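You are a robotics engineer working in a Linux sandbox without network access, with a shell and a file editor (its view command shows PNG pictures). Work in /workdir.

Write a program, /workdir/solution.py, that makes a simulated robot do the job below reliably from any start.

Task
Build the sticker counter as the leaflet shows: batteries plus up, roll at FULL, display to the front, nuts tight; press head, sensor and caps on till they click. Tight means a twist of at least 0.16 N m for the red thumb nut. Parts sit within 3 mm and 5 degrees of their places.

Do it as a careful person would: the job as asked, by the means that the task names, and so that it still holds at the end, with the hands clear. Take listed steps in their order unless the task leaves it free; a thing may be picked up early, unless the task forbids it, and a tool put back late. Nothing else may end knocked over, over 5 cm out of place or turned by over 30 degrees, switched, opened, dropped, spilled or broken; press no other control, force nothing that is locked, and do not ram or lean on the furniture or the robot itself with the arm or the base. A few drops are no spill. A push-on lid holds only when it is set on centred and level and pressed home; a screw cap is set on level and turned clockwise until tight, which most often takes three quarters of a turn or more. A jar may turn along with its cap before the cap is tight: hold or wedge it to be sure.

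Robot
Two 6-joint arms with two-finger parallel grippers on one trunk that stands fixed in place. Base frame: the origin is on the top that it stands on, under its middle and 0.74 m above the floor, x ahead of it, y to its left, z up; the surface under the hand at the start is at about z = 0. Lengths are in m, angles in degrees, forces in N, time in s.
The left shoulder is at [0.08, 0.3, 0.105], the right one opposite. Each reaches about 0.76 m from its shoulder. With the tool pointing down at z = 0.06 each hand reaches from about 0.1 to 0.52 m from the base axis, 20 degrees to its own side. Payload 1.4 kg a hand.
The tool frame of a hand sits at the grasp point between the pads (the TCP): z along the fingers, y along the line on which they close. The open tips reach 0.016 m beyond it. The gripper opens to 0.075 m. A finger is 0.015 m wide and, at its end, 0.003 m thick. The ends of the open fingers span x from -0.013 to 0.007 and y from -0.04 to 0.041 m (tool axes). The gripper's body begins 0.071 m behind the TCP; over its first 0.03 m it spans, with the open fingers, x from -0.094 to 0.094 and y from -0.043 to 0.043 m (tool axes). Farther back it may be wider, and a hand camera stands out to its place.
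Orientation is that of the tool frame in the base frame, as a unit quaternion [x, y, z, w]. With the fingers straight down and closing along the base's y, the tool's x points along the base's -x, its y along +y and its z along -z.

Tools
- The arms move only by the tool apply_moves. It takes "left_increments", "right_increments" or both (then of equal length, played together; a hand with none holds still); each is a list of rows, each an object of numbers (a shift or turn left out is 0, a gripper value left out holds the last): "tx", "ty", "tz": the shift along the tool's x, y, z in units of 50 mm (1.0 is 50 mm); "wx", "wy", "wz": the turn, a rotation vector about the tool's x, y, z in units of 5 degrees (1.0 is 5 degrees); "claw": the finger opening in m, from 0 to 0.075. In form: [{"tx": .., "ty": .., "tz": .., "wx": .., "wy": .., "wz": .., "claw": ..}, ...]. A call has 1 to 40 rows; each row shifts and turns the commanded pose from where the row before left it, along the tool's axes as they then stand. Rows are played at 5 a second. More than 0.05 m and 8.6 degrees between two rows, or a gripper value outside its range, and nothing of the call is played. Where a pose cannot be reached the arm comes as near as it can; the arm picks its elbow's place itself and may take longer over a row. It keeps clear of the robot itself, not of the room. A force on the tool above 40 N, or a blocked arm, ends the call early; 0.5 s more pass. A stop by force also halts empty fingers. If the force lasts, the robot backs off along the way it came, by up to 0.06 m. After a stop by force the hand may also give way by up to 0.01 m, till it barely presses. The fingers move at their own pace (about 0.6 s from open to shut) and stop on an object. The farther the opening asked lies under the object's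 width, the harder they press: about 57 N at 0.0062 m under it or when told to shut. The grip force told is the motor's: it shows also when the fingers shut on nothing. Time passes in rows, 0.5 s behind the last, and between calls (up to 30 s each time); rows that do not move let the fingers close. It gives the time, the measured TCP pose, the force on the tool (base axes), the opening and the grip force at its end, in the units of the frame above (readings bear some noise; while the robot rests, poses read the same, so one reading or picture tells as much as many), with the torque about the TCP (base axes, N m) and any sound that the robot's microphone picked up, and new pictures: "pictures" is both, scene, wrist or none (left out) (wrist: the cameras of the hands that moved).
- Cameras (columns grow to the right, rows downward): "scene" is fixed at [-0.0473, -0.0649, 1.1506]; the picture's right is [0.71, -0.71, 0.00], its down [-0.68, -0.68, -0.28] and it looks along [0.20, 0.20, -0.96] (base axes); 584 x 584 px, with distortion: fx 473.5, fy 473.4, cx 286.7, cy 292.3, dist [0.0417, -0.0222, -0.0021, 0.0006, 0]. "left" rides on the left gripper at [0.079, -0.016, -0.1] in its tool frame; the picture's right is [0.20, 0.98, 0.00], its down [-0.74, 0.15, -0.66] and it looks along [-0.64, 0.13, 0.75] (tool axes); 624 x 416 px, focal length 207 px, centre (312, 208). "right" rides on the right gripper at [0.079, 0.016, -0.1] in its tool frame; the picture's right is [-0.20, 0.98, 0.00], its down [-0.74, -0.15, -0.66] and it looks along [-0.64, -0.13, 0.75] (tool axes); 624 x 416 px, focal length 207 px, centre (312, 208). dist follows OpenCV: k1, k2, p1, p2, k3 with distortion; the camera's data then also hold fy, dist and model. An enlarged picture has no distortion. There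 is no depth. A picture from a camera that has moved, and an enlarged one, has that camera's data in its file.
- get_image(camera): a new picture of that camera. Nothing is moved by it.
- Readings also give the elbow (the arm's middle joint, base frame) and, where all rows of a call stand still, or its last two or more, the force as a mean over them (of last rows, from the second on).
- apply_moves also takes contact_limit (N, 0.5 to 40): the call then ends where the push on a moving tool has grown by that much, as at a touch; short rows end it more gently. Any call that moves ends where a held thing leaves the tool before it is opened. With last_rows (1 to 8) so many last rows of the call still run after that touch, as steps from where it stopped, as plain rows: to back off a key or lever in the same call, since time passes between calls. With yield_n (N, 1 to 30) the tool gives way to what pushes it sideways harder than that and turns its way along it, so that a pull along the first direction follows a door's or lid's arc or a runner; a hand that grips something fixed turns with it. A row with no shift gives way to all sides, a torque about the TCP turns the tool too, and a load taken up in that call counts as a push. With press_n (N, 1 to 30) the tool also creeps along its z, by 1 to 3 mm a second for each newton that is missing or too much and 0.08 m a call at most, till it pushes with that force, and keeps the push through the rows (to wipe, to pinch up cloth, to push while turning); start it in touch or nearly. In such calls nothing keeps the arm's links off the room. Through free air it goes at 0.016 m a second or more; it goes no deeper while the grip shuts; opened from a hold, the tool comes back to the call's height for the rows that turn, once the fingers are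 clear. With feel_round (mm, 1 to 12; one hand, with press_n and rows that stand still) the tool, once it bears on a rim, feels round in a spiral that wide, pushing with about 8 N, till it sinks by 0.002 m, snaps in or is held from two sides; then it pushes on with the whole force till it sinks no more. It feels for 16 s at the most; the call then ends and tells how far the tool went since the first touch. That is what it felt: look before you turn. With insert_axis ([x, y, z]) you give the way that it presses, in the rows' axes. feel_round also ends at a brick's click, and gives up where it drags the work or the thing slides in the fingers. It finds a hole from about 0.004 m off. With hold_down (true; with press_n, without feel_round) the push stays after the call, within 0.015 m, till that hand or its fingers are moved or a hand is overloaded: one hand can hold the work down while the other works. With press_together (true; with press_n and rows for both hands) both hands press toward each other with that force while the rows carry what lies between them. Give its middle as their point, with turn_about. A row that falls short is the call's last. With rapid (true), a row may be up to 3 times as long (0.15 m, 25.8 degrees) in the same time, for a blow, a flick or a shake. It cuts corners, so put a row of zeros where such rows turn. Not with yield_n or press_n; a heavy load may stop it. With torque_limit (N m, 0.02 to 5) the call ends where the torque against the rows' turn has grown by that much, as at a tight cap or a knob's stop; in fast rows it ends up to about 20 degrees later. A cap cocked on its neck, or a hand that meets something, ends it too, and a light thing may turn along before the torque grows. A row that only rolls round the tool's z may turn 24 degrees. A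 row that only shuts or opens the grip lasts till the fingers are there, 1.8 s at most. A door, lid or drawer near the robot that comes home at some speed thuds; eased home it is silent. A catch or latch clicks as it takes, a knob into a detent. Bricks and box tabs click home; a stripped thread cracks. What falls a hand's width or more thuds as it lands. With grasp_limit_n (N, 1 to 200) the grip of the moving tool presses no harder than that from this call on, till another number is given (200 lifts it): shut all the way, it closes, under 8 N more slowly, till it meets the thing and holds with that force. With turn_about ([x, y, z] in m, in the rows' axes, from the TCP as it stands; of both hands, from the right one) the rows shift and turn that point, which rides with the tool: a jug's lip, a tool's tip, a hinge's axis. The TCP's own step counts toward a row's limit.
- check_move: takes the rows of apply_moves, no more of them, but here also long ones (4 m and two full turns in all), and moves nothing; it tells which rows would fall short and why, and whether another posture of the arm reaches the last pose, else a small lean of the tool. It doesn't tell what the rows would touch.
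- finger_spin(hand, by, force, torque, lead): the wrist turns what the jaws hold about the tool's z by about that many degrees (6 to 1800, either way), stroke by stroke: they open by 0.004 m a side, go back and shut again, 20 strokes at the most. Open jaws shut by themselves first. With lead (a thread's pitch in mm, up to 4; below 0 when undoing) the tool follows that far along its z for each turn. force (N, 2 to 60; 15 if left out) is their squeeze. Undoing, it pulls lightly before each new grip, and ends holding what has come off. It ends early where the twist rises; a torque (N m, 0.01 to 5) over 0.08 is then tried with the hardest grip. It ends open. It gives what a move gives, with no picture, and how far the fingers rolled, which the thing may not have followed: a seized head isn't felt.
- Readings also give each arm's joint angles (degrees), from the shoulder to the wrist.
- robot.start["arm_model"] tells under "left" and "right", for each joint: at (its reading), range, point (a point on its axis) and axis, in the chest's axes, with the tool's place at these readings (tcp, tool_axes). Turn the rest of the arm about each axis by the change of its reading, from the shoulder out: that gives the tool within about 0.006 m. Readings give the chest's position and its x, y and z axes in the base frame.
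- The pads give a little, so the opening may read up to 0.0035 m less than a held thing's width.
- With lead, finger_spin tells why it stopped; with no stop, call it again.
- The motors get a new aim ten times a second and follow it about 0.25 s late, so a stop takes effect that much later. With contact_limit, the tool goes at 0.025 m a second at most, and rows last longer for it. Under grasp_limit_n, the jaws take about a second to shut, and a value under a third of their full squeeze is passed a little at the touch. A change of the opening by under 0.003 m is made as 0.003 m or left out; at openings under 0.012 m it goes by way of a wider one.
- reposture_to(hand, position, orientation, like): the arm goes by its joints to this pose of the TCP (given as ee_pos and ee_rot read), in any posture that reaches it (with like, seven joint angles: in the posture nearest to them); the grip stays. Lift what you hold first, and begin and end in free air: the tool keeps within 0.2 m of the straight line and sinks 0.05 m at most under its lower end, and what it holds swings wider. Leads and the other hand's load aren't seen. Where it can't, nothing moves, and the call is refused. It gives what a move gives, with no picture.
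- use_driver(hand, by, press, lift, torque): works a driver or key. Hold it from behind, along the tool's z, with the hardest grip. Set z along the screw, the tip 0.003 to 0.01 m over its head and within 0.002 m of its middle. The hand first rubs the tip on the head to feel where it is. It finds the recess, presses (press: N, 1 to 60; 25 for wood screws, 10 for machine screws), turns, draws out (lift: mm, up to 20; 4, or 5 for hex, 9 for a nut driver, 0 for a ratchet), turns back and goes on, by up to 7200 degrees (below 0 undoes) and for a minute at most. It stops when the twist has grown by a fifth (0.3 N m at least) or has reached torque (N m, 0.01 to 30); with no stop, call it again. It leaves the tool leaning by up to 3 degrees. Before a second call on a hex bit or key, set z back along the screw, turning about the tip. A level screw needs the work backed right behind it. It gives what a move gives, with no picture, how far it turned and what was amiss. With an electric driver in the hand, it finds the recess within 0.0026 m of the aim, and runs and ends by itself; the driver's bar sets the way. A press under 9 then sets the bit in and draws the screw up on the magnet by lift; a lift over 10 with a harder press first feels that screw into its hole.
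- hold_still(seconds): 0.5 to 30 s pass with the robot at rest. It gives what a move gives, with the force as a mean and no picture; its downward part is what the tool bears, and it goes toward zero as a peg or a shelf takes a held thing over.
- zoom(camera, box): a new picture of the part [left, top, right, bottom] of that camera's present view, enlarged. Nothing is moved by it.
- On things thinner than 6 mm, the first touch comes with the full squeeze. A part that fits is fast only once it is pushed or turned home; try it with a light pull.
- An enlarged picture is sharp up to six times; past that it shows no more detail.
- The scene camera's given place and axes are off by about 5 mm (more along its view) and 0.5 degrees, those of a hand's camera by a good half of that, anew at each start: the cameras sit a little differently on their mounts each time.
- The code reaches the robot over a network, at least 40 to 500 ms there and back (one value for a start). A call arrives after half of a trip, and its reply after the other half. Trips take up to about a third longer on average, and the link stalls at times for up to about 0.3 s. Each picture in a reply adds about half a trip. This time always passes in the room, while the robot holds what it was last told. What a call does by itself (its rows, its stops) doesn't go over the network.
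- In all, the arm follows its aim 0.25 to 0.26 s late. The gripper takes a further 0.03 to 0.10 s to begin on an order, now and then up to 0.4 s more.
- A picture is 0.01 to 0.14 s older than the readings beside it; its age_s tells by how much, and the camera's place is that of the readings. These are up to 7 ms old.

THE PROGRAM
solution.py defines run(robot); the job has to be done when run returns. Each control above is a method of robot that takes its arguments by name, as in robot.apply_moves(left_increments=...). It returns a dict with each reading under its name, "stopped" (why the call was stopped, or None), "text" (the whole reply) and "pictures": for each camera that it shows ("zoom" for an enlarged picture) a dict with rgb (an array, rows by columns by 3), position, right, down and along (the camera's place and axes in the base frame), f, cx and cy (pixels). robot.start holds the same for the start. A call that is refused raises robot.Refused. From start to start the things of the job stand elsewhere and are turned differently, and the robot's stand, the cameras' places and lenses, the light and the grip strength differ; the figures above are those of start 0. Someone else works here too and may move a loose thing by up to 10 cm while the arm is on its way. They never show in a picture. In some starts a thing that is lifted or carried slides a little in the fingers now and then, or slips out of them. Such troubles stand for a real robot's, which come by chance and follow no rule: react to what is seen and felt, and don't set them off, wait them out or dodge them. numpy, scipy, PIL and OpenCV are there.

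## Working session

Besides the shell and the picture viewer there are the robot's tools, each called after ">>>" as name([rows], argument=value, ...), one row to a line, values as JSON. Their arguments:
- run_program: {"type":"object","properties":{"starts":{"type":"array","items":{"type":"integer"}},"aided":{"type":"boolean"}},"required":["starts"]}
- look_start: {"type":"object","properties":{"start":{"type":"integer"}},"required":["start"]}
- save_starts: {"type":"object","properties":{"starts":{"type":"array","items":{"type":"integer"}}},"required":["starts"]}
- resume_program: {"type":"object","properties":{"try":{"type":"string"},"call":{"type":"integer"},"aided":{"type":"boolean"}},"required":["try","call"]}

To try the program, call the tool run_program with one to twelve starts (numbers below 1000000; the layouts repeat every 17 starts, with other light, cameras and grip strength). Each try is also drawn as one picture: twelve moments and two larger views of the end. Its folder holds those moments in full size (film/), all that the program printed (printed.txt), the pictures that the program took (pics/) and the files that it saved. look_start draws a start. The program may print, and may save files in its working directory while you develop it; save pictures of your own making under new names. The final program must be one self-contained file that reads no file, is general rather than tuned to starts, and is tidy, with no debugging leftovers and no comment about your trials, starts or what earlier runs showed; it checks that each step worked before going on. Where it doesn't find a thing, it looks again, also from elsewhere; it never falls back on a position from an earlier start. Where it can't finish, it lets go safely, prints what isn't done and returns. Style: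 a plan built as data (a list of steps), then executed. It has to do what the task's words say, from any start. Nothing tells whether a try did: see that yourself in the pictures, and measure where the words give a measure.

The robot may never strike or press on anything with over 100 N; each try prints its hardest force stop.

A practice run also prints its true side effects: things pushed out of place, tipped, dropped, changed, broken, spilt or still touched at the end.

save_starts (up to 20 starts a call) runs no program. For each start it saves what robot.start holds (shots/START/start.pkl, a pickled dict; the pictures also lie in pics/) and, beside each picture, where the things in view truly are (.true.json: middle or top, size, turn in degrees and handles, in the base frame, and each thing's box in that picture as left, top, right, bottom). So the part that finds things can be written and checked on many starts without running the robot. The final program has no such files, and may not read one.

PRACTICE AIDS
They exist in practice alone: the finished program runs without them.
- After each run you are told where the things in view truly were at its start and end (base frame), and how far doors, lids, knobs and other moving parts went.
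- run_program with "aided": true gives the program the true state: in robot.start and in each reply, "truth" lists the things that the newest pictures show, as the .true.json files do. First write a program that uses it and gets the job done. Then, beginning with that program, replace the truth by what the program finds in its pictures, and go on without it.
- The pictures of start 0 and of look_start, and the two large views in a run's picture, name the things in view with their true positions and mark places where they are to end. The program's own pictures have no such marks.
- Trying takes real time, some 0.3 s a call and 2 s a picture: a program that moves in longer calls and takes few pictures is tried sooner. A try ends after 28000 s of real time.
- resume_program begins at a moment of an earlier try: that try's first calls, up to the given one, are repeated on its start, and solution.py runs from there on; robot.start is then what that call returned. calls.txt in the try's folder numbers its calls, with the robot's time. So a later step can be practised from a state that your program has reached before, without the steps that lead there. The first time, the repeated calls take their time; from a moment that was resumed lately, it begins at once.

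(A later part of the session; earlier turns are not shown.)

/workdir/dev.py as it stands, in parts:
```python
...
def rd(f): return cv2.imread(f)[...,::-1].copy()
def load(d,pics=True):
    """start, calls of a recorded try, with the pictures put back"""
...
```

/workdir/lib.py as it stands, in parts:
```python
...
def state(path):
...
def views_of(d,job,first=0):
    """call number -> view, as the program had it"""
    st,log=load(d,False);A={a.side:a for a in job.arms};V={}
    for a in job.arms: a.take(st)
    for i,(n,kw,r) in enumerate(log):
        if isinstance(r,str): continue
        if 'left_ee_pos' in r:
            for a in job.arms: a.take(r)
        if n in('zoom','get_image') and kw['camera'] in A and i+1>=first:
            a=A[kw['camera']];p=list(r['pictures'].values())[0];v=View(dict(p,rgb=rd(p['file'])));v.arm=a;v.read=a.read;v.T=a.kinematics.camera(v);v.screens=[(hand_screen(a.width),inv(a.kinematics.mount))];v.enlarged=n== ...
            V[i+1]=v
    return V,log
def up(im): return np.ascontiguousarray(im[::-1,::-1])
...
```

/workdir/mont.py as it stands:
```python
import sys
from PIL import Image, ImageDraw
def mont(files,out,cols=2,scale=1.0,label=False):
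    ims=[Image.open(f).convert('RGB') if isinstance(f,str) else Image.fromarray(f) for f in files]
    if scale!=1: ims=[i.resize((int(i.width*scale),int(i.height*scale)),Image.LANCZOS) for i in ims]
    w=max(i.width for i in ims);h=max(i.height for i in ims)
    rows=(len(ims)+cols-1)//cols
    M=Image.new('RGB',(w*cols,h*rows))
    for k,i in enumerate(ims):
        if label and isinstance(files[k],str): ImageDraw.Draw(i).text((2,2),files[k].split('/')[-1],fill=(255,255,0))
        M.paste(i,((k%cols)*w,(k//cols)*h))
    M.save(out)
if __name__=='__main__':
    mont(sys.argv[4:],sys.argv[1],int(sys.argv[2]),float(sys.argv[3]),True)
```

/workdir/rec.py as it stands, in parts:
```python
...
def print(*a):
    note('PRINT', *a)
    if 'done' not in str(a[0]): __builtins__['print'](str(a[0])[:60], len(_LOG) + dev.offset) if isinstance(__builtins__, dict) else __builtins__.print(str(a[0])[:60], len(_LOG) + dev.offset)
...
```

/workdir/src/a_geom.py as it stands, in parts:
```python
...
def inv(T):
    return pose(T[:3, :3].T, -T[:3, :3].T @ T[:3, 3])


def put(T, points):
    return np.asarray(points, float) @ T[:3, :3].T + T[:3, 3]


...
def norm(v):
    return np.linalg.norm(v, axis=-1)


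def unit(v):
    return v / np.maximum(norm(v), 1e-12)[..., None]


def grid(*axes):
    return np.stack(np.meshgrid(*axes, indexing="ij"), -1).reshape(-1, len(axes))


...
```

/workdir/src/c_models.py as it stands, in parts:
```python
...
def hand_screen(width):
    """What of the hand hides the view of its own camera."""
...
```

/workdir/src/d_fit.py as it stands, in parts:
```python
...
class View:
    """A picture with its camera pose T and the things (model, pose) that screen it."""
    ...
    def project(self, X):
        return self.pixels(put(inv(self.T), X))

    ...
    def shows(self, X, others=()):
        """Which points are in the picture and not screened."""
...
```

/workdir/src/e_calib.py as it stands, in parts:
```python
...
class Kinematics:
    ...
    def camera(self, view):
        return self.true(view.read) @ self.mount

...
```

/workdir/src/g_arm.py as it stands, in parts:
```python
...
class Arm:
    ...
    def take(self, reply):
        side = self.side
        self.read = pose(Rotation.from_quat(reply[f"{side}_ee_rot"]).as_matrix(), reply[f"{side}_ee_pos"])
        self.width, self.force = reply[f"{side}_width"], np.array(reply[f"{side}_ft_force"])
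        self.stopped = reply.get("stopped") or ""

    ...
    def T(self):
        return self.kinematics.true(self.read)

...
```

>>> run_program(starts=[36,38,39,40,41,42,43,44,45,46,47,48])

```text
start 36: the program ran to its end; ended at 1562 s after 710 calls; force stops 0; side effects: none; picture: runs/022_start36/film.png
truly, at the start (base frame, m): sticker counter base middle [0.292, 0.076, 0.05], turned 0.0 degrees; brass thrust bush middle [0.099, 0.407, 0.006], turned -25.0 degrees; orange reel platter middle [0.251, 0.306, 0.018], turned 40.0 degrees; clear top flange middle [0.245, -0.338, 0.008], turned -138.0 degrees; brass thrust bush middle [0.2, 0.44, 0.006], turned 45.0 degrees; orange reel platter middle [0.376, 0.234, 0.018], turned -92.0 degrees; clear top flange middle [0.433, -0.098, 0.008], turned -179.0 degrees; full sticker roll middle [0.487, 0.432, 0.017], turned 20.0 degrees; empty card core middle [0.288, 0.468, 0.017], turned -153.0 degrees; white guide roller middle [0.563, -0.156, 0.018], turned -7.0 degrees; white guide roller middle [0.465, -0.274, 0.018], turned -41.0 degrees; white guide roller middle [0.502, -0.158, 0.018], turned -69.0 degrees; green battery middle [0.347, -0.133, 0.025], turned 88.0 degrees; green battery middle [0.488, -0.217, 0.025], turned -151.0 degrees; red thumb nut middle [0.387, 0.374, 0.007], turned 7.0 degrees; red thumb nut middle [0.484, 0.189, 0.007], turned 45.0 degrees
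truly, at the end (base frame, m): sticker counter base middle [0.292, 0.076, 0.05], turned 0.0 degrees; orange reel platter middle [0.207, 0.099, 0.05], turned -6.0 degrees; clear top flange middle [0.207, 0.099, 0.078], turned 161.0 degrees; orange reel platter middle [0.377, 0.098, 0.05], turned -108.0 degrees; clear top flange middle [0.378, 0.097, 0.078], turned 45.0 degrees; full sticker roll middle [0.208, 0.099, 0.053], turned -10.0 degrees; empty card core middle [0.377, 0.098, 0.053], turned 146.0 degrees; white guide roller middle [0.408, 0.025, 0.052], turned -69.0 degrees; white guide roller middle [0.229, 0.022, 0.052], turned -26.0 degrees; white guide roller middle [0.35, 0.021, 0.052], turned -53.0 degrees; red thumb nut middle [0.207, 0.099, 0.093], turned -53.0 degrees; red thumb nut middle [0.377, 0.097, 0.093], turned 108.0 degrees; black pin cap middle [0.23, 0.023, 0.076], turned 128.0 degrees; black pin cap middle [0.408, 0.025, 0.076], turned 101.0 degrees; black pin cap middle [0.35, 0.021, 0.076], turned -106.0 degrees; yellow fork sensor middle [0.292, 0.022, 0.047], turned 180.0 degrees
flange 1: the flange is not where it was 319
ALL OK 710

start 38: the program ran to its end; ended at 1325 s after 669 calls; force stops 0; side effects: none; picture: runs/022_start38/film.png
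truly, at the start (base frame, m): sticker counter base middle [0.337, 0.01, 0.05], turned -93.0 degrees; brass thrust bush middle [0.288, 0.282, 0.006], turned 93.0 degrees; orange reel platter middle [0.178, 0.376, 0.018], turned -117.0 degrees; clear top flange middle [0.162, -0.041, 0.008], turned 7.0 degrees; orange reel platter middle [0.376, 0.248, 0.018], turned -173.0 degrees; clear top flange middle [0.393, -0.196, 0.008], turned -178.0 degrees; full sticker roll middle [0.521, 0.331, 0.017], turned 0.0 degrees; empty card core middle [0.394, 0.393, 0.017], turned 25.0 degrees; white guide roller middle [0.295, -0.345, 0.018], turned 112.0 degrees; white guide roller middle [0.428, -0.41, 0.018], turned -129.0 degrees; white guide roller middle [0.194, -0.119, 0.018], turned 176.0 degrees; green battery middle [0.233, -0.443, 0.025], turned -86.0 degrees; green battery middle [0.317, -0.202, 0.025], turned 165.0 degrees; red thumb nut middle [0.473, 0.187, 0.007], turned -113.0 degrees; red thumb nut middle [0.479, 0.1, 0.007], turned 91.0 degrees; black pin cap middle [0.528, -0.276, 0.006], turned -77.0 degrees
truly, at the end (base frame, m): sticker counter base middle [0.337, 0.01, 0.05], turned -93.0 degrees; orange reel platter middle [0.363, 0.094, 0.05], turned 135.0 degrees; clear top flange middle [0.363, 0.094, 0.078], turned 49.0 degrees; orange reel platter middle [0.354, -0.076, 0.05], turned 153.0 degrees; clear top flange middle [0.354, -0.076, 0.078], turned -167.0 degrees; full sticker roll middle [0.364, 0.094, 0.053], turned -48.0 degrees; empty card core middle [0.354, -0.075, 0.053], turned -37.0 degrees; white guide roller middle [0.279, -0.045, 0.052], turned -143.0 degrees; white guide roller middle [0.28, -0.103, 0.052], turned -11.0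 degrees; red thumb nut middle [0.354, -0.076, 0.093], turned 119.0 degrees; black pin cap middle [0.28, -0.103, 0.076], turned 10.0 degrees; black pin cap middle [0.279, -0.045, 0.076], turned 83.0 degrees; yellow fork sensor middle [0.283, 0.013, 0.047], turned 87.0 degrees; counter head middle [0.379, 0.008, 0.051], turned -93.0 degrees; roller block middle [0.34, -0.292, 0.009], turned -90.0 degrees; black refill cartridge middle [0.267, 0.61, 0.021], turned -84.0 degrees
cap 2: the fingers did not get to the cap 603
ALL OK 669

start 39: the program ran to its end; ended at 2166 s after 985 calls; force stops 0; side effects: none; picture: runs/022_start39/film.png
truly, at the start (base frame, m): sticker counter base middle [0.33, 0.036, 0.05], turned -88.0 degrees; brass thrust bush middle [0.453, 0.236, 0.006], turned -40.0 degrees; orange reel platter middle [0.097, 0.125, 0.018], turned 105.0 degrees; clear top flange middle [0.137, -0.049, 0.008], turned -74.0 degrees; brass thrust bush middle [0.275, 0.264, 0.006], turned 11.0 degrees; orange reel platter middle [0.415, 0.452, 0.018], turned 101.0 degrees; clear top flange middle [0.348, -0.169, 0.008], turned 180.0 degrees; full sticker roll middle [0.352, 0.312, 0.017], turned 146.0 degrees; white guide roller middle [0.549, -0.354, 0.018], turned 23.0 degrees; white guide roller middle [0.309, -0.345, 0.018], turned -177.0 degrees; white guide roller middle [0.418, -0.157, 0.018], turned -28.0 degrees; green battery middle [0.448, -0.052, 0.025], turned -148.0 degrees; green battery middle [0.492, -0.001, 0.025], turned -20.0 degrees; red thumb nut middle [0.46, 0.136, 0.007], turned 176.0 degrees; red thumb nut middle [0.466, 0.066, 0.007], turned -164.0 degrees; black pin cap middle [0.257, -0.342,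 0.006], turned -178.0 degrees
truly, at the end (base frame, m): sticker counter base middle [0.33, 0.036, 0.05], turned -88.0 degrees; orange reel platter middle [0.355, -0.048, 0.05], turned 59.0 degrees; clear top flange middle [0.349, 0.121, 0.078], turned 18.0 degrees; orange reel platter middle [0.35, 0.121, 0.05], turned 44.0 degrees; clear top flange middle [0.355, -0.049, 0.078], turned -178.0 degrees; full sticker roll middle [0.35, 0.121, 0.053], turned 88.0 degrees; empty card core middle [0.354, -0.047, 0.053], turned 99.0 degrees; white guide roller middle [0.284, -0.082, 0.052], turned 108.0 degrees; white guide roller middle [0.278, -0.024, 0.052], turned 85.0 degrees; white guide roller middle [0.274, 0.096, 0.052], turned -161.0 degrees; red thumb nut middle [0.349, 0.121, 0.093], turned -178.0 degrees; red thumb nut middle [0.355, -0.049, 0.093], turned 171.0 degrees; black pin cap middle [0.274, 0.096, 0.076], turned 78.0 degrees; black pin cap middle [0.278, -0.024, 0.076], turned 59.0 degrees; black pin cap middle [0.284, -0.082, 0.076], turned 118.0 degrees; yellow fork sensor middle [0.276, 0.034, 0.047], turned -88.0 degrees
platter 1: the platter slipped out of the fingers 213
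nut 1: the nut is not where it was 368
nut 1: the place for the nut is taken 456
roller 3: the roller slipped out of the fingers 773
cap 2: the fingers did not get to the cap 837
cap 2: the cap slipped out of the fingers 878
ALL OK 985

start 40: the program ran to its end; ended at 2019 s after 871 calls; force stops 0; side effects: none; picture: runs/022_start40/film.png
truly, at the start (base frame, m): sticker counter base middle [0.337, 0.123, 0.05], turned -90.0 degrees; brass thrust bush middle [0.487, 0.301, 0.006], turned 46.0 degrees; orange reel platter middle [0.23, 0.366, 0.018], turned 61.0 degrees; clear top flange middle [0.181, -0.319, 0.008], turned -107.0 degrees; brass thrust bush middle [0.094, 0.446, 0.006], turned 62.0 degrees; orange reel platter middle [0.392, 0.378, 0.018], turned -161.0 degrees; clear top flange middle [0.402, -0.105, 0.008], turned -123.0 degrees; full sticker roll middle [0.311, 0.514, 0.017], turned -102.0 degrees; empty card core middle [0.216, 0.162, 0.017], turned -93.0 degrees; white guide roller middle [0.172, 0.093, 0.018], turned -46.0 degrees; white guide roller middle [0.241, -0.125, 0.018], turned -146.0 degrees; white guide roller middle [0.388, -0.238, 0.018], turned -8.0 degrees; green battery middle [0.189, -0.148, 0.025], turned -64.0 degrees; green battery middle [0.491, 0.107, 0.025], turned 119.0 degrees; red thumb nut middle [0.447, 0.229, 0.007], turned -106.0 degrees; red thumb nut middle [0.457, 0.167, 0.007], turned -25.0 degrees
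truly, at the end (base frame, m): sticker counter base middle [0.337, 0.123, 0.05], turned -90.0 degrees; orange reel platter middle [0.359, 0.038, 0.05], turned -8.0 degrees; clear top flange middle [0.359, 0.038, 0.078], turned 88.0 degrees; orange reel platter middle [0.36, 0.208, 0.05], turned 164.0 degrees; clear top flange middle [0.36, 0.208, 0.078], turned -3.0 degrees; full sticker roll middle [0.361, 0.208, 0.053], turned -132.0 degrees; empty card core middle [0.358, 0.039, 0.053], turned -92.0 degrees; white guide roller middle [0.284, 0.185, 0.052], turned -46.0 degrees; white guide roller middle [0.284, 0.065, 0.052], turned -57.0 degrees; white guide roller middle [0.287, 0.007, 0.052], turned 52.0 degrees; red thumb nut middle [0.36, 0.208, 0.093], turned -91.0 degrees; red thumb nut middle [0.359, 0.038, 0.093], turned -11.0 degrees; black pin cap middle [0.287, 0.008, 0.076], turned 82.0 degrees; black pin cap middle [0.284, 0.186, 0.076], turned 173.0 degrees; black pin cap middle [0.283, 0.066, 0.076], turned 17.0 degrees; yellow fork sensor middle [0.283, 0.124, 0.047], turned 90.0 degrees
battery 2: the battery slipped out of the fingers 79
battery 2: the battery slipped out of the fingers 124
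bush 1: the bush slipped out of the fingers 273
platter 1: the platter slipped out of the fingers 348
platter 2: the platter slipped out of the fingers 396
ALL OK 871

start 41: the program ran to its end; ended at 1289 s after 696 calls; force stops 0; side effects: none; picture: runs/022_start41/film.png
truly, at the start (base frame, m): sticker counter base middle [0.229, -0.029, 0.05], turned 2.0 degrees; brass thrust bush middle [0.289, 0.21, 0.006], turned -172.0 degrees; orange reel platter middle [0.125, 0.133, 0.018], turned 130.0 degrees; clear top flange middle [0.287, -0.205, 0.008], turned 175.0 degrees; brass thrust bush middle [0.284, 0.158, 0.006], turned -95.0 degrees; orange reel platter middle [0.422, 0.294, 0.018], turned -14.0 degrees; clear top flange middle [0.398, -0.191, 0.008], turned -176.0 degrees; full sticker roll middle [0.313, 0.355, 0.017], turned -64.0 degrees; empty card core middle [0.432, 0.041, 0.017], turned -127.0 degrees; white guide roller middle [0.179, -0.397, 0.018], turned 43.0 degrees; white guide roller middle [0.192, -0.263, 0.018], turned 71.0 degrees; white guide roller middle [0.47, -0.08, 0.018], turned 15.0 degrees; green battery middle [0.122, -0.136, 0.025], turned 99.0 degrees; green battery middle [0.496, -0.21, 0.025], turned -16.0 degrees; red thumb nut middle [0.416, 0.178, 0.007], turned 151.0 degrees; red thumb nut middle [0.469, 0.157, 0.007], turned 126.0 degrees
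truly, at the end (base frame, m): sticker counter base middle [0.229, -0.029, 0.05], turned 2.0 degrees; orange reel platter middle [0.143, -0.009, 0.05], turned -170.0 degrees; clear top flange middle [0.143, -0.01, 0.078], turned -107.0 degrees; orange reel platter middle [0.313, -0.004, 0.05], turned -72.0 degrees; clear top flange middle [0.313, -0.005, 0.078], turned -144.0 degrees; full sticker roll middle [0.144, -0.01, 0.053], turned 179.0 degrees; empty card core middle [0.313, -0.004, 0.053], turned -155.0 degrees; white guide roller middle [0.169, -0.085, 0.052], turned 75.0 degrees; white guide roller middle [0.289, -0.081, 0.052], turned 73.0 degrees; white guide roller middle [0.347, -0.075, 0.052], turned -104.0 degrees; red thumb nut middle [0.143, -0.01, 0.093], turned 100.0 degrees; red thumb nut middle [0.313, -0.005, 0.093], turned 148.0 degrees; black pin cap middle [0.169, -0.085, 0.076], turned -174.0 degrees; black pin cap middle [0.289, -0.081, 0.076], turned -144.0 degrees; black pin cap middle [0.346, -0.076, 0.076], turned -85.0 degrees; yellow fork sensor middle [0.231, -0.083, 0.047], turned 2.0 degrees
ALL OK 696

start 42: the program ran to its end; ended at 1985 s after 920 calls; force stops 0; side effects: none; picture: runs/022_start42/film.png
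truly, at the start (base frame, m): sticker counter base middle [0.353, -0.249, 0.05], turned -89.0 degrees; brass thrust bush middle [0.313, 0.007, 0.006], turned 137.0 degrees; orange reel platter middle [0.372, 0.19, 0.018], turned 16.0 degrees; clear top flange middle [0.177, -0.3, 0.008], turned -59.0 degrees; brass thrust bush middle [0.167, -0.194, 0.006], turned -91.0 degrees; orange reel platter middle [0.212, 0.091, 0.018], turned 12.0 degrees; clear top flange middle [0.387, -0.487, 0.008], turned -172.0 degrees; full sticker roll middle [0.501, 0.056, 0.017], turned 128.0 degrees; empty card core middle [0.249, -0.047, 0.017], turned -55.0 degrees; white guide roller middle [0.549, -0.594, 0.018], turned 48.0 degrees; white guide roller middle [0.09, -0.636, 0.018], turned -82.0 degrees; white guide roller middle [0.511, -0.293, 0.018], turned -138.0 degrees; green battery middle [0.451, -0.673, 0.025], turned -113.0 degrees; green battery middle [0.278, -0.462, 0.025], turned 60.0 degrees; red thumb nut middle [0.469, -0.158, 0.007], turned 171.0 degrees; red thumb nut middle [0.481, -0.227, 0.007], turned 13.0 degrees
truly, at the end (base frame, m): sticker counter base middle [0.353, -0.249, 0.05], turned -89.0 degrees; orange reel platter middle [0.374, -0.163, 0.05], turned -87.0 degrees; clear top flange middle [0.373, -0.164, 0.078], turned 17.0 degrees; orange reel platter middle [0.376, -0.334, 0.05], turned -62.0 degrees; clear top flange middle [0.376, -0.333, 0.078], turned -143.0 degrees; full sticker roll middle [0.373, -0.163, 0.053], turned 38.0 degrees; empty card core middle [0.375, -0.333, 0.053], turned -113.0 degrees; white guide roller middle [0.298, -0.188, 0.052], turned 109.0 degrees; white guide roller middle [0.3, -0.308, 0.052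], turned -21.0 degrees; white guide roller middle [0.305, -0.365, 0.052], turned 96.0 degrees; red thumb nut middle [0.373, -0.163, 0.093], turned 134.0 degrees; red thumb nut middle [0.376, -0.333, 0.093], turned -74.0 degrees; black pin cap middle [0.298, -0.188, 0.076], turned -162.0 degrees; black pin cap middle [0.305, -0.366, 0.076], turned -90.0 degrees; black pin cap middle [0.3, -0.308, 0.076], turned -64.0 degrees; yellow fork sensor middle [0.299, -0.25, 0.047], turned 91.0 degrees
roller 3: no roller was found 728
roller 3: the fingers did not get to the roller 783
ALL OK 920

start 43: the program ran to its end; ended at 1214 s after 630 calls; force stops 0; side effects: none; picture: runs/022_start43/film.png
truly, at the start (base frame, m): sticker counter base middle [0.343, -0.181, 0.05], turned -89.0 degrees; brass thrust bush middle [0.25, 0.006, 0.006], turned -1.0 degrees; orange reel platter middle [0.113, 0.151, 0.018], turned -56.0 degrees; brass thrust bush middle [0.149, 0.024, 0.006], turned -167.0 degrees; orange reel platter middle [0.366, 0.104, 0.018], turned 23.0 degrees; clear top flange middle [0.399, -0.401, 0.008], turned -170.0 degrees; full sticker roll middle [0.529, 0.144, 0.017], turned 11.0 degrees; empty card core middle [0.364, 0.002, 0.017], turned 77.0 degrees; white guide roller middle [0.392, -0.559, 0.018], turned 35.0 degrees; white guide roller middle [0.453, -0.309, 0.018], turned 120.0 degrees; white guide roller middle [0.468, -0.248, 0.018], turned 30.0 degrees; green battery middle [0.161, -0.334, 0.025], turned 21.0 degrees; red thumb nut middle [0.455, -0.042, 0.007], turned 158.0 degrees; red thumb nut middle [0.458, -0.194, 0.007], turned -152.0 degrees; black pin cap middle [0.526, -0.47, 0.006], turned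 -2.0 degrees; black pin cap middle [0.308, -0.59, 0.006], turned -5.0 degrees
truly, at the end (base frame, m): sticker counter base middle [0.343, -0.181, 0.05], turned -89.0 degrees; orange reel platter middle [0.364, -0.096, 0.05], turned 167.0 degrees; clear top flange middle [0.366, -0.266, 0.078], turned 51.0 degrees; orange reel platter middle [0.366, -0.266, 0.05], turned 8.0 degrees; clear top flange middle [0.363, -0.096, 0.078], turned 177.0 degrees; full sticker roll middle [0.365, -0.097, 0.053], turned -3.0 degrees; empty card core middle [0.365, -0.266, 0.053], turned -12.0 degrees; white guide roller middle [0.294, -0.298, 0.052], turned 21.0 degrees; white guide roller middle [0.29, -0.24, 0.052], turned -107.0 degrees; white guide roller middle [0.288, -0.12, 0.052], turned 136.0 degrees; red thumb nut middle [0.364, -0.096, 0.093], turned 100.0 degrees; red thumb nut middle [0.366, -0.266, 0.093], turned -136.0 degrees; black pin cap middle [0.288, -0.12, 0.076], turned -47.0 degrees; black pin cap middle [0.295, -0.298, 0.076], turned -11.0 degrees; black pin cap middle [0.29, -0.24, 0.076], turned 57.0 degrees; yellow fork sensor middle [0.289, -0.182, 0.047], turned -89.0 degrees
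ALL OK 630

start 44: the program ran to its end; ended at 1408 s after 687 calls; force stops 0; side effects: none; picture: runs/022_start44/film.png
truly, at the start (base frame, m): sticker counter base middle [0.335, -0.18, 0.05], turned -90.0 degrees; brass thrust bush middle [0.146, 0.102, 0.006], turned 151.0 degrees; orange reel platter middle [0.298, 0.028, 0.018], turned -172.0 degrees; clear top flange middle [0.149, -0.128, 0.008], turned 142.0 degrees; brass thrust bush middle [0.208, -0.033, 0.006], turned 173.0 degrees; orange reel platter middle [0.465, 0.096, 0.018], turned -127.0 degrees; clear top flange middle [0.446, -0.662, 0.008], turned -166.0 degrees; full sticker roll middle [0.328, 0.264, 0.017], turned 48.0 degrees; empty card core middle [0.117, -0.025, 0.017], turned -82.0 degrees; white guide roller middle [0.353, -0.594, 0.018], turned -19.0 degrees; white guide roller middle [0.376, -0.363, 0.018], turned -73.0 degrees; white guide roller middle [0.075, -0.462, 0.018], turned 127.0 degrees; green battery middle [0.447, -0.159, 0.025], turned -61.0 degrees; green battery middle [0.395, -0.493, 0.025], turned -41.0 degrees; red thumb nut middle [0.477, -0.039, 0.007], turned 154.0 degrees; red thumb nut middle [0.481, -0.095, 0.007], turned 96.0 degrees
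truly, at the end (base frame, m): sticker counter base middle [0.335, -0.18, 0.05], turned -90.0 degrees; orange reel platter middle [0.357, -0.265, 0.05], turned 129.0 degrees; clear top flange middle [0.357, -0.095, 0.078], turned 112.0 degrees; orange reel platter middle [0.357, -0.095, 0.05], turned -143.0 degrees; clear top flange middle [0.357, -0.265, 0.078], turned -92.0 degrees; full sticker roll middle [0.358, -0.095, 0.053], turned 3.0 degrees; empty card core middle [0.356, -0.265, 0.053], turned -142.0 degrees; white guide roller middle [0.285, -0.296, 0.052], turned -35.0 degrees; white guide roller middle [0.281, -0.118, 0.052], turned -45.0 degrees; white guide roller middle [0.281, -0.238, 0.052], turned -143.0 degrees; red thumb nut middle [0.357, -0.095, 0.093], turned -55.0 degrees; red thumb nut middle [0.357, -0.265, 0.093], turned -6.0 degrees; black pin cap middle [0.281, -0.238, 0.076], turned 147.0 degrees; black pin cap middle [0.285, -0.296, 0.076], turned 58.0 degrees; black pin cap middle [0.281, -0.118, 0.076], turned -127.0 degrees; yellow fork sensor middle [0.281, -0.18, 0.047], turned -90.0 degrees
bush 1: the bush is not where it was 171
ALL OK 687

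start 45: the program ran to its end; ended at 1503 s after 680 calls; force stops 0; side effects: none; picture: runs/022_start45/film.png
truly, at the start (base frame, m): sticker counter base middle [0.349, -0.181, 0.05], turned -92.0 degrees; brass thrust bush middle [0.111, 0.066, 0.006], turned -168.0 degrees; orange reel platter middle [0.229, 0.33, 0.018], turned -179.0 degrees; clear top flange middle [0.283, -0.392, 0.008], turned 165.0 degrees; brass thrust bush middle [0.254, 0.015, 0.006], turned 57.0 degrees; orange reel platter middle [0.417, 0.088, 0.018], turned -161.0 degrees; clear top flange middle [0.404, -0.395, 0.008], turned -178.0 degrees; full sticker roll middle [0.301, 0.156, 0.017], turned 24.0 degrees; empty card core middle [0.167, -0.035, 0.017], turned 109.0 degrees; white guide roller middle [0.387, -0.684, 0.018], turned 53.0 degrees; white guide roller middle [0.299, -0.601, 0.018], turned 103.0 degrees; white guide roller middle [0.473, -0.324, 0.018], turned 39.0 degrees; green battery middle [0.485, -0.521, 0.025], turned 18.0 degrees; green battery middle [0.16, -0.544, 0.025], turned 30.0 degrees; red thumb nut middle [0.483, -0.05, 0.007], turned 43.0 degrees; red thumb nut middle [0.473, -0.122, 0.007], turned -158.0 degrees
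truly, at the end (base frame, m): sticker counter base middle [0.349, -0.181, 0.05], turned -92.0 degrees; brass thrust bush middle [0.375, -0.097, 0.026], turned 133.0 degrees; orange reel platter middle [0.375, -0.097, 0.05], turned 164.0 degrees; clear top flange middle [0.368, -0.267, 0.078], turned -167.0 degrees; brass thrust bush middle [0.368, -0.267, 0.026], turned -32.0 degrees; orange reel platter middle [0.368, -0.267, 0.05], turned -179.0 degrees; clear top flange middle [0.374, -0.097, 0.078], turned -135.0 degrees; full sticker roll middle [0.375, -0.096, 0.053], turned 7.0 degrees; empty card core middle [0.367, -0.266, 0.053], turned 47.0 degrees; white guide roller middle [0.295, -0.295, 0.052], turned 80.0 degrees; white guide roller middle [0.293, -0.237, 0.052], turned 131.0 degrees; white guide roller middle [0.298, -0.117, 0.052], turned 124.0 degrees; red thumb nut middle [0.375, -0.097, 0.093], turned -78.0 degrees; red thumb nut middle [0.368, -0.267, 0.093], turned -79.0 degrees; black pin cap middle [0.293, -0.237, 0.076], turned 131.0 degrees; black pin cap middle [0.298, -0.117, 0.076], turned 95.0 degrees
ALL OK 680

start 46: the program ran to its end; ended at 1376 s after 704 calls; force stops 0; side effects: none; picture: runs/022_start46/film.png
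truly, at the start (base frame, m): sticker counter base middle [0.329, -0.012, 0.05], turned -89.0 degrees; brass thrust bush middle [0.223, 0.16, 0.006], turned 171.0 degrees; orange reel platter middle [0.215, 0.248, 0.018], turned 96.0 degrees; clear top flange middle [0.048, -0.137, 0.008], turned -76.0 degrees; brass thrust bush middle [0.465, 0.197, 0.006], turned 59.0 degrees; orange reel platter middle [0.229, 0.401, 0.018], turned 18.0 degrees; clear top flange middle [0.399, -0.213, 0.008], turned 177.0 degrees; full sticker roll middle [0.43, 0.402, 0.017], turned -30.0 degrees; empty card core middle [0.43, 0.286, 0.017], turned 101.0 degrees; white guide roller middle [0.217, -0.12, 0.018], turned -33.0 degrees; white guide roller middle [0.498, -0.053, 0.018], turned 162.0 degrees; white guide roller middle [0.479, -0.338, 0.018], turned -80.0 degrees; green battery middle [0.471, -0.233, 0.025], turned 37.0 degrees; green battery middle [0.493, -0.441, 0.025], turned 28.0 degrees; red thumb nut middle [0.469, 0.078, 0.007], turned 23.0 degrees; red thumb nut middle [0.495, 0.006, 0.007], turned 175.0 degrees
truly, at the end (base frame, m): sticker counter base middle [0.329, -0.012, 0.05], turned -89.0 degrees; orange reel platter middle [0.352, -0.097, 0.05], turned -8.0 degrees; clear top flange middle [0.35, 0.074, 0.078], turned 14.0 degrees; orange reel platter middle [0.35, 0.074, 0.05], turned -56.0 degrees; clear top flange middle [0.352, -0.097, 0.078], turned -153.0 degrees; full sticker roll middle [0.35, 0.074, 0.053], turned -118.0 degrees; empty card core middle [0.353, -0.097, 0.053], turned -2.0 degrees; white guide roller middle [0.276, -0.071, 0.052], turned -93.0 degrees; white guide roller middle [0.274, 0.049, 0.052], turned 148.0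 degrees; white guide roller middle [0.281, -0.128, 0.052], turned 10.0 degrees; red thumb nut middle [0.35, 0.073, 0.093], turned 87.0 degrees; red thumb nut middle [0.352, -0.097, 0.093], turned 146.0 degrees; black pin cap middle [0.281, -0.129, 0.076], turned -139.0 degrees; black pin cap middle [0.276, -0.071, 0.076], turned -55.0 degrees; black pin cap middle [0.275, 0.049, 0.076], turned 104.0 degrees; yellow fork sensor middle [0.275, -0.013, 0.047], turned 91.0 degrees
ALL OK 704

start 47: the program ran to its end; ended at 1741 s after 812 calls; force stops 0; side effects: none; picture: runs/022_start47/film.png
truly, at the start (base frame, m): sticker counter base middle [0.355, 0.126, 0.05], turned -90.0 degrees; brass thrust bush middle [0.301, 0.595, 0.006], turned 154.0 degrees; orange reel platter middle [0.099, 0.502, 0.018], turned 8.0 degrees; clear top flange middle [0.113, 0.029, 0.008], turned -175.0 degrees; brass thrust bush middle [0.238, 0.231, 0.006], turned -43.0 degrees; orange reel platter middle [0.3, 0.372, 0.018], turned -72.0 degrees; clear top flange middle [0.565, -0.161, 0.008], turned 16.0 degrees; full sticker roll middle [0.46, 0.446, 0.017], turned -159.0 degrees; empty card core middle [0.299, 0.513, 0.017], turned -108.0 degrees; white guide roller middle [0.266, -0.045, 0.018], turned -18.0 degrees; white guide roller middle [0.387, -0.056, 0.018], turned 169.0 degrees; white guide roller middle [0.485, -0.147, 0.018], turned -34.0 degrees; green battery middle [0.384, -0.129, 0.025], turned 77.0 degrees; green battery middle [0.472, -0.033, 0.025], turned 65.0 degrees; red thumb nut middle [0.39, 0.387, 0.007], turned 27.0 degrees; red thumb nut middle [0.474, 0.18, 0.007], turned 37.0 degrees
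truly, at the end (base frame, m): sticker counter base middle [0.355, 0.126, 0.05], turned -90.0 degrees; orange reel platter middle [0.378, 0.212, 0.05], turned -83.0 degrees; clear top flange middle [0.377, 0.211, 0.078], turned -160.0 degrees; orange reel platter middle [0.376, 0.041, 0.05], turned -114.0 degrees; clear top flange middle [0.377, 0.041, 0.078], turned -74.0 degrees; full sticker roll middle [0.378, 0.212, 0.053], turned -175.0 degrees; empty card core middle [0.376, 0.041, 0.053], turned 177.0 degrees; white guide roller middle [0.302, 0.189, 0.052], turned -19.0 degrees; white guide roller middle [0.301, 0.069, 0.052], turned -37.0 degrees; white guide roller middle [0.305, 0.011, 0.052], turned 5.0 degrees; red thumb nut middle [0.378, 0.211, 0.093], turned -3.0 degrees; red thumb nut middle [0.377, 0.041, 0.093], turned -78.0 degrees; black pin cap middle [0.304, 0.011, 0.076], turned 116.0 degrees; black pin cap middle [0.302, 0.189, 0.076], turned -50.0 degrees; black pin cap middle [0.301, 0.069, 0.076], turned -127.0 degrees; yellow fork sensor middle [0.301, 0.127, 0.047], turned 90.0 degrees
bush 1: the bush slipped out of the fingers 209
ALL OK 812

start 48: the program ran to its end; ended at 1531 s after 727 calls; force stops 0; side effects: none; picture: runs/022_start48/film.png
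truly, at the start (base frame, m): sticker counter base middle [0.333, 0.108, 0.05], turned -82.0 degrees; brass thrust bush middle [0.439, 0.465, 0.006], turned 165.0 degrees; orange reel platter middle [0.192, 0.35, 0.018], turned -50.0 degrees; clear top flange middle [0.215, -0.366, 0.008], turned -22.0 degrees; brass thrust bush middle [0.197, 0.475, 0.006], turned -36.0 degrees; orange reel platter middle [0.395, 0.326, 0.018], turned 164.0 degrees; clear top flange middle [0.144, 0.058, 0.008], turned 16.0 degrees; full sticker roll middle [0.371, 0.465, 0.017], turned -85.0 degrees; empty card core middle [0.339, 0.592, 0.017], turned 13.0 degrees; white guide roller middle [0.108, -0.167, 0.018], turned -95.0 degrees; white guide roller middle [0.574, -0.18, 0.018], turned -50.0 degrees; white guide roller middle [0.3, -0.331, 0.018], turned 2.0 degrees; green battery middle [0.404, -0.108, 0.025], turned 15.0 degrees; green battery middle [0.117, -0.074, 0.025], turned -38.0 degrees; red thumb nut middle [0.482, 0.082, 0.007], turned 104.0 degrees; red thumb nut middle [0.471, 0.218, 0.007], turned 2.0 degrees
truly, at the end (base frame, m): sticker counter base middle [0.333, 0.108, 0.05], turned -82.0 degrees; orange reel platter middle [0.343, 0.195, 0.05], turned -132.0 degrees; clear top flange middle [0.366, 0.026, 0.078], turned -90.0 degrees; orange reel platter middle [0.366, 0.026, 0.05], turned 112.0 degrees; clear top flange middle [0.343, 0.195, 0.078], turned 84.0 degrees; full sticker roll middle [0.343, 0.195, 0.053], turned -78.0 degrees; empty card core middle [0.366, 0.027, 0.053], turned -40.0 degrees; white guide roller middle [0.272, 0.162, 0.052], turned -176.0 degrees; white guide roller middle [0.287, 0.043, 0.052], turned -147.0 degrees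; white guide roller middle [0.299, -0.014, 0.052], turned 40.0 degrees; red thumb nut middle [0.366, 0.026, 0.093], turned 142.0 degrees; red thumb nut middle [0.344, 0.195, 0.093], turned 148.0 degrees; black pin cap middle [0.299, -0.014, 0.076], turned 158.0 degrees; black pin cap middle [0.271, 0.162, 0.076], turned 80.0 degrees; black pin cap middle [0.287, 0.043, 0.076], turned 27.0 degrees; yellow fork sensor middle [0.28, 0.101, 0.047], turned 97.0 degrees
ALL OK 727
```

```bash
cd /workdir; cp -r src old/src_022; cat > chk.py <<'E'
import sys,re,collections
from dev import *
for d in sorted(glob.glob('runs/%s_start*'%sys.argv[1]),key=lambda d:int(d.split('start')[1])):
    st,log=pickle.load(open(d+'/rec.pkl','rb'));out=[];H=collections.Counter();fm=0
    for i,(n,kw,r) in enumerate(log):
        if isinstance(r,str): out.append('%d %s'%(i+1,r[:60]));continue
        t=r.get('text','')
        for m in re.findall(r'[^.\n]*(?:leant|lean|rests on|blocked|fell short|falls short)[^.\n]*',t): out.append('%d %s'%(i+1,m[:110]))
        if r.get('heard'): H[r['heard'][:28]]+=1
        for s in('left','right'):
            if s+'_ft_force' in r and 'press_n' not in kw:
                f=np.linalg.norm(r[s+'_ft_force'])
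                if f>fm: fm,at=f,i+1
    print(d[5:],'Fmax %.0f at %d'%(fm,at),dict(H),*out,sep='\n    ' if out else ' ')
E
python3 chk.py 022; python3 st.py 022 hsup,hand,base,psup,pz
```

```text
022_start36 Fmax 17 at 699 {'snap': 5}
022_start38 Fmax 14 at 593 {'snap': 5}
022_start39 Fmax 17 at 827 {'snap': 5}
022_start40 Fmax 10 at 862 {'thud': 1, 'snap': 5}
022_start41 Fmax 11 at 688 {'snap': 5}
022_start42 Fmax 8 at 487 {'snap': 5}
022_start43 Fmax 7 at 427 {'snap': 5}
022_start44 Fmax 9 at 261 {'snap': 5}
022_start45 Fmax 8 at 633 {'snap': 5}
022_start46 Fmax 12 at 648 {'snap': 5}
022_start47 Fmax 12 at 145 {'snap': 5, 'thud': 1}
022_start48 Fmax 15 at 671 {'snap': 5}
battery pecks 113111227112111213121111 hsup 0.55/0.63/0.69/0.77 hand 0.7/0.74/0.77/0.83 base 0.55/0.64/0.68/0.77 psup 0.63/0.71/0.77/0.81 pz -0.2/0.7/1.2/2.2
sensor pecks 211112111111 hsup 0.6/0.66/0.7/0.75 hand 0.57/0.65/0.7/0.78 base 0.63/0.66/0.69/0.78 psup 0.58/0.61/0.64/0.73 pz -1.2/-0.67/-0.15/3.3
head pecks 111111111111 hsup 0.51/0.6/0.62/0.81 hand 0.58/0.68/0.71/0.76 base 0.67/0.7/0.72/0.8 psup 0.7/0.72/0.74/0.78 pz -0.7/-0.31/-0.1/0.4
bush pecks 111111111111111111111111 hsup 0/0.63/0.7/0.76 hand 0.72/0.75/0.78/0.84 base 0.59/0.67/0.7/0.78 psup 0.17/0.63/0.65/0.69 pz -1.4/-1.1/-0.7/76.2
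platter pecks 111111111111111111111111 hsup 0.3/0.66/0.7/0.77 hand 0.61/0.64/0.68/0.73 base 0.59/0.65/0.68/0.78 psup 0.63/0.66/0.69/0.72 pz -1.8/-0.66/-0.1/1.1
roll pecks 111111111111 hsup 0.68/0.7/0.76/0.8 hand 0.71/0.73/0.76/0.83 base 0.59/0.64/0.69/0.73 psup 0.73/0.77/0.8/0.84 pz -1.2/-0.77/-0.1/0.8
core pecks 111111121111 hsup 0.74/0.79/0.8/0.83 hand 0.57/0.59/0.65/0.68 base 0.6/0.61/0.64/0.72 psup 0.7/0.73/0.74/0.77 pz -1.7/-1.5/-1.1/-0.7
flange pecks 111111111111111111111111 hsup 0.04/0.65/0.68/0.76 hand 0.54/0.65/0.69/0.75 base 0.56/0.63/0.66/0.74 psup 0.66/0.69/0.74/0.8 pz -2.1/-1.5/-0.9/-0.2
nut pecks 111132112155111111111111 hsup 0/0.45/0.53/0.62 hand 0.35/0.47/0.51/0.67 base 0.54/0.58/0.62/0.71 psup 0.42/0.45/0.48/0.59 pz 0.4/1.3/5.7/11.3
roller pecks 111111111111111111111111111111111111 hsup 0.3/0.6/0.68/0.73 hand 0.47/0.69/0.73/0.81 base 0.53/0.6/0.64/0.75 psup 0.63/0.71/0.73/0.78 pz -0.3/0.2/1.1/1.9
cap pecks 111111111111111111111111111111112117 hsup 0.6/0.66/0.69/0.83 hand 0.58/0.62/0.65/0.87 base 0.52/0.57/0.61/0.71 psup 0.57/0.62/0.65/0.79 pz -1.8/-0.5/0.1/2.9
ok pecks 000000000000 
```

View /workdir/runs/022_start39/film.png

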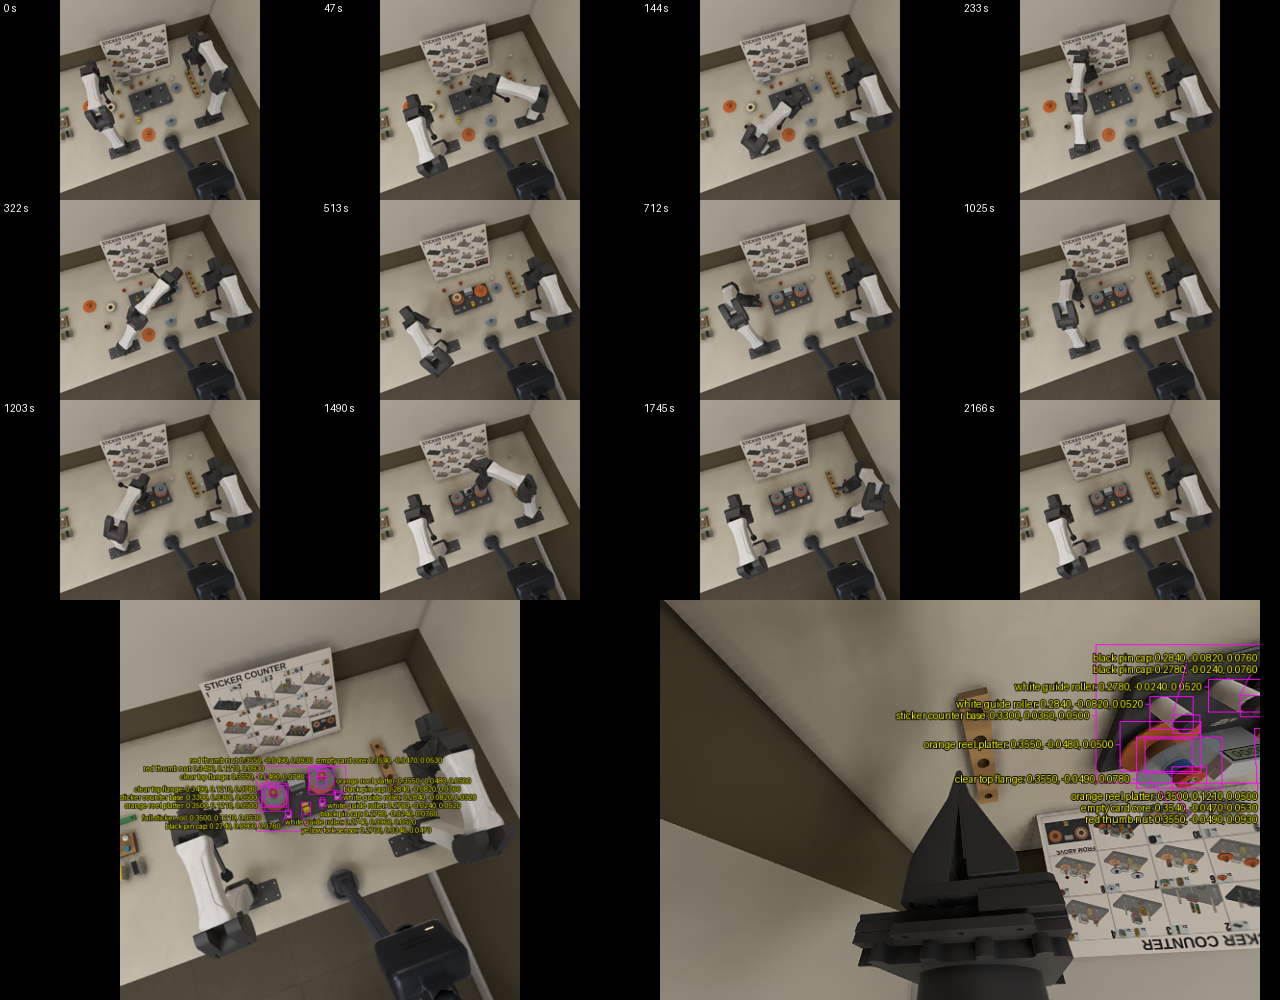

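```bash
cd /workdir; cat > disp.py <<'E'
import sys
from lib import *
ims=[]
for d in sorted(glob.glob('runs/%s_start*'%sys.argv[1]),key=lambda d:int(d.split('start')[1])):
    job=state(d+'/state20.pkl');st,log=load(d,False);B=job.world.base.T;P=put(B,[0,.0265,.068]);first=state(d+'/state04.pkl').calls
    best=(0,None)
    for a in job.arms: a.take(st)
    A={a.side:a for a in job.arms}
    for i,(n,kw,r) in enumerate(log):
        if isinstance(r,str): continue
        if 'left_ee_pos' in r:
            for a in job.arms: a.take(r)
        if n in('zoom','get_image') and i>first:
            a=A[kw['camera']];p=list(r['pictures'].values())[0];v=View(dict(p,rgb=np.zeros((416,624,3))));v.read=a.read;v.T=a.kinematics.camera(v);v.screens=[(hand_screen(a.width),inv(a.kinematics.mount))]
            e=put(inv(B),v.T[:3,3])-[0,.0265,.068];m=-unit(e)[1]*v.f/norm(e)
            if m>best[0] and v.shows(put(B,grid([-.03,.03],[.0265],[.05,.08]))).all(): best=(m,p['file'],v)
    v=best[2];u=v.project(P);r=int(.075*v.f/norm(v.T[:3,3]-P))
    im=up(cv2.resize(cv2.getRectSubPix(rd(best[1]),(2*r,2*r),(float(u[0]),float(u[1]))),(300,300)));cv2.putText(im,d.split('start')[1],(3,18),0,.6,(255,255,0),2);ims.append(im)
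ims+=[0*ims[0]]*(-len(ims)%6)
cv2.imwrite('v/a.png',np.vstack([np.hstack(ims[k:k+6]) for k in range(0,len(ims),6)])[...,::-1])
E
python3 disp.py 022; cat > tq.py <<'E'
import sys,re
from dev import *
for d in sorted(glob.glob('runs/%s_start*'%sys.argv[1]),key=lambda d:int(d.split('start')[1])):
    st,log=pickle.load(open(d+'/rec.pkl','rb'));out=[]
    for i,(n,kw,r) in enumerate(log):
        if 'torque_limit' in kw:
            s='left' if 'left_increments' in kw else 'right'
            out.append(('%.2f'%r[s+'_moment'][2])+('*' if r['stopped'] else ''))
            if r['stopped']: msg=r['stopped']
    print(d[5:],' '.join(out))
print(msg)
E
python3 tq.py 022
```

```text
022_start36 0.05 0.02 0.07 0.06 0.04 0.03 0.07 0.03 0.02 -0.11* -0.23* 0.02 0.07 0.04 0.04 0.03 0.05 0.05 0.03 0.07 -0.07* -0.25*
022_start38 0.05 0.02 0.02 0.00 0.06 0.02 0.07 0.06 0.02 -0.19* -0.22* 0.06 0.03 0.07 0.04 0.04 0.09 0.03 0.02 0.02 -0.15* -0.25*
022_start39 0.02 0.00 0.02 0.02 0.06 0.00 0.05 0.05 0.07 -0.09* -0.24* -0.01 0.02 0.04 0.02 0.05 0.04 0.07 0.06 0.01 0.02 0.03 0.01 -0.20* -0.25*
022_start40 0.01 0.02 0.04 0.01 0.04 0.03 0.02 -0.01 0.03 -0.17* -0.24* 0.03 0.08 -0.01 0.06 0.00 0.04 0.01 0.01 0.07 0.01 0.02 0.04 0.01 0.04 0.07 -0.21* -0.27*
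022_start41 0.06 0.05 0.05 0.06 0.02 0.01 0.03 0.05 0.10 -0.02 0.04 0.04 0.02 0.04 -0.10* -0.02* 0.05 0.04 0.08 0.03 -0.01 0.02 0.05 0.02 0.04 -0.18* -0.26*
022_start42 0.05 0.03 0.07 0.02 0.06 0.02 0.00 0.04 0.05 0.08 -0.17* 0.27 -0.01* -0.02* 0.05 0.02 0.05 0.04 0.03 0.07 0.03 0.05 0.04 -0.16* 0.27 0.00* -0.04*
022_start43 0.05 0.00 0.03 0.03 0.02 0.04 0.02 0.01 0.02 -0.31* -0.22* 0.05 0.05 0.06 0.05 0.02 0.05 0.05 0.02 0.00 -0.24* -0.16*
022_start44 0.06 0.01 0.04 0.03 -0.01 0.02 0.03 -0.02 -0.01 -0.25* -0.25* 0.07 0.06 0.06 0.04 0.02 0.03 0.03 0.01 0.03 -0.22* -0.16*
022_start45 0.03 0.04 0.03 0.03 0.06 0.09 0.01 0.04 0.04 0.03 -0.18* -0.22* 0.02 0.04 0.02 0.06 0.00 0.04 0.04 0.00 0.06 -0.07* -0.07*
022_start46 0.02 0.04 0.01 -0.03 0.00 0.04 0.00 0.03 0.08 -0.12* -0.09* 0.06 0.04 0.03 0.02 0.03 0.04 0.03 0.01 0.04 -0.09* 0.25 -0.02* -0.04*
022_start47 0.05 0.03 -0.02 0.08 0.01 0.05 0.06 -0.01 0.02 -0.13* -0.16* 0.04 0.06 0.02 0.03 0.03 0.03 0.00 0.04 0.06 0.05 0.03 0.04 -0.15* -0.17*
022_start48 0.04 0.04 0.05 0.03 0.04 0.04 0.05 0.02 0.04 -0.26* -0.20* 0.04 0.02 0.04 0.08 0.05 0.02 0.01 0.01 0.06 0.06 0.04 0.07 0.07 0.04 -0.09* -0.08*
stopped in row 7 (left hand): the torque grew by the amount asked; the commanded pose is now the measured one
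```

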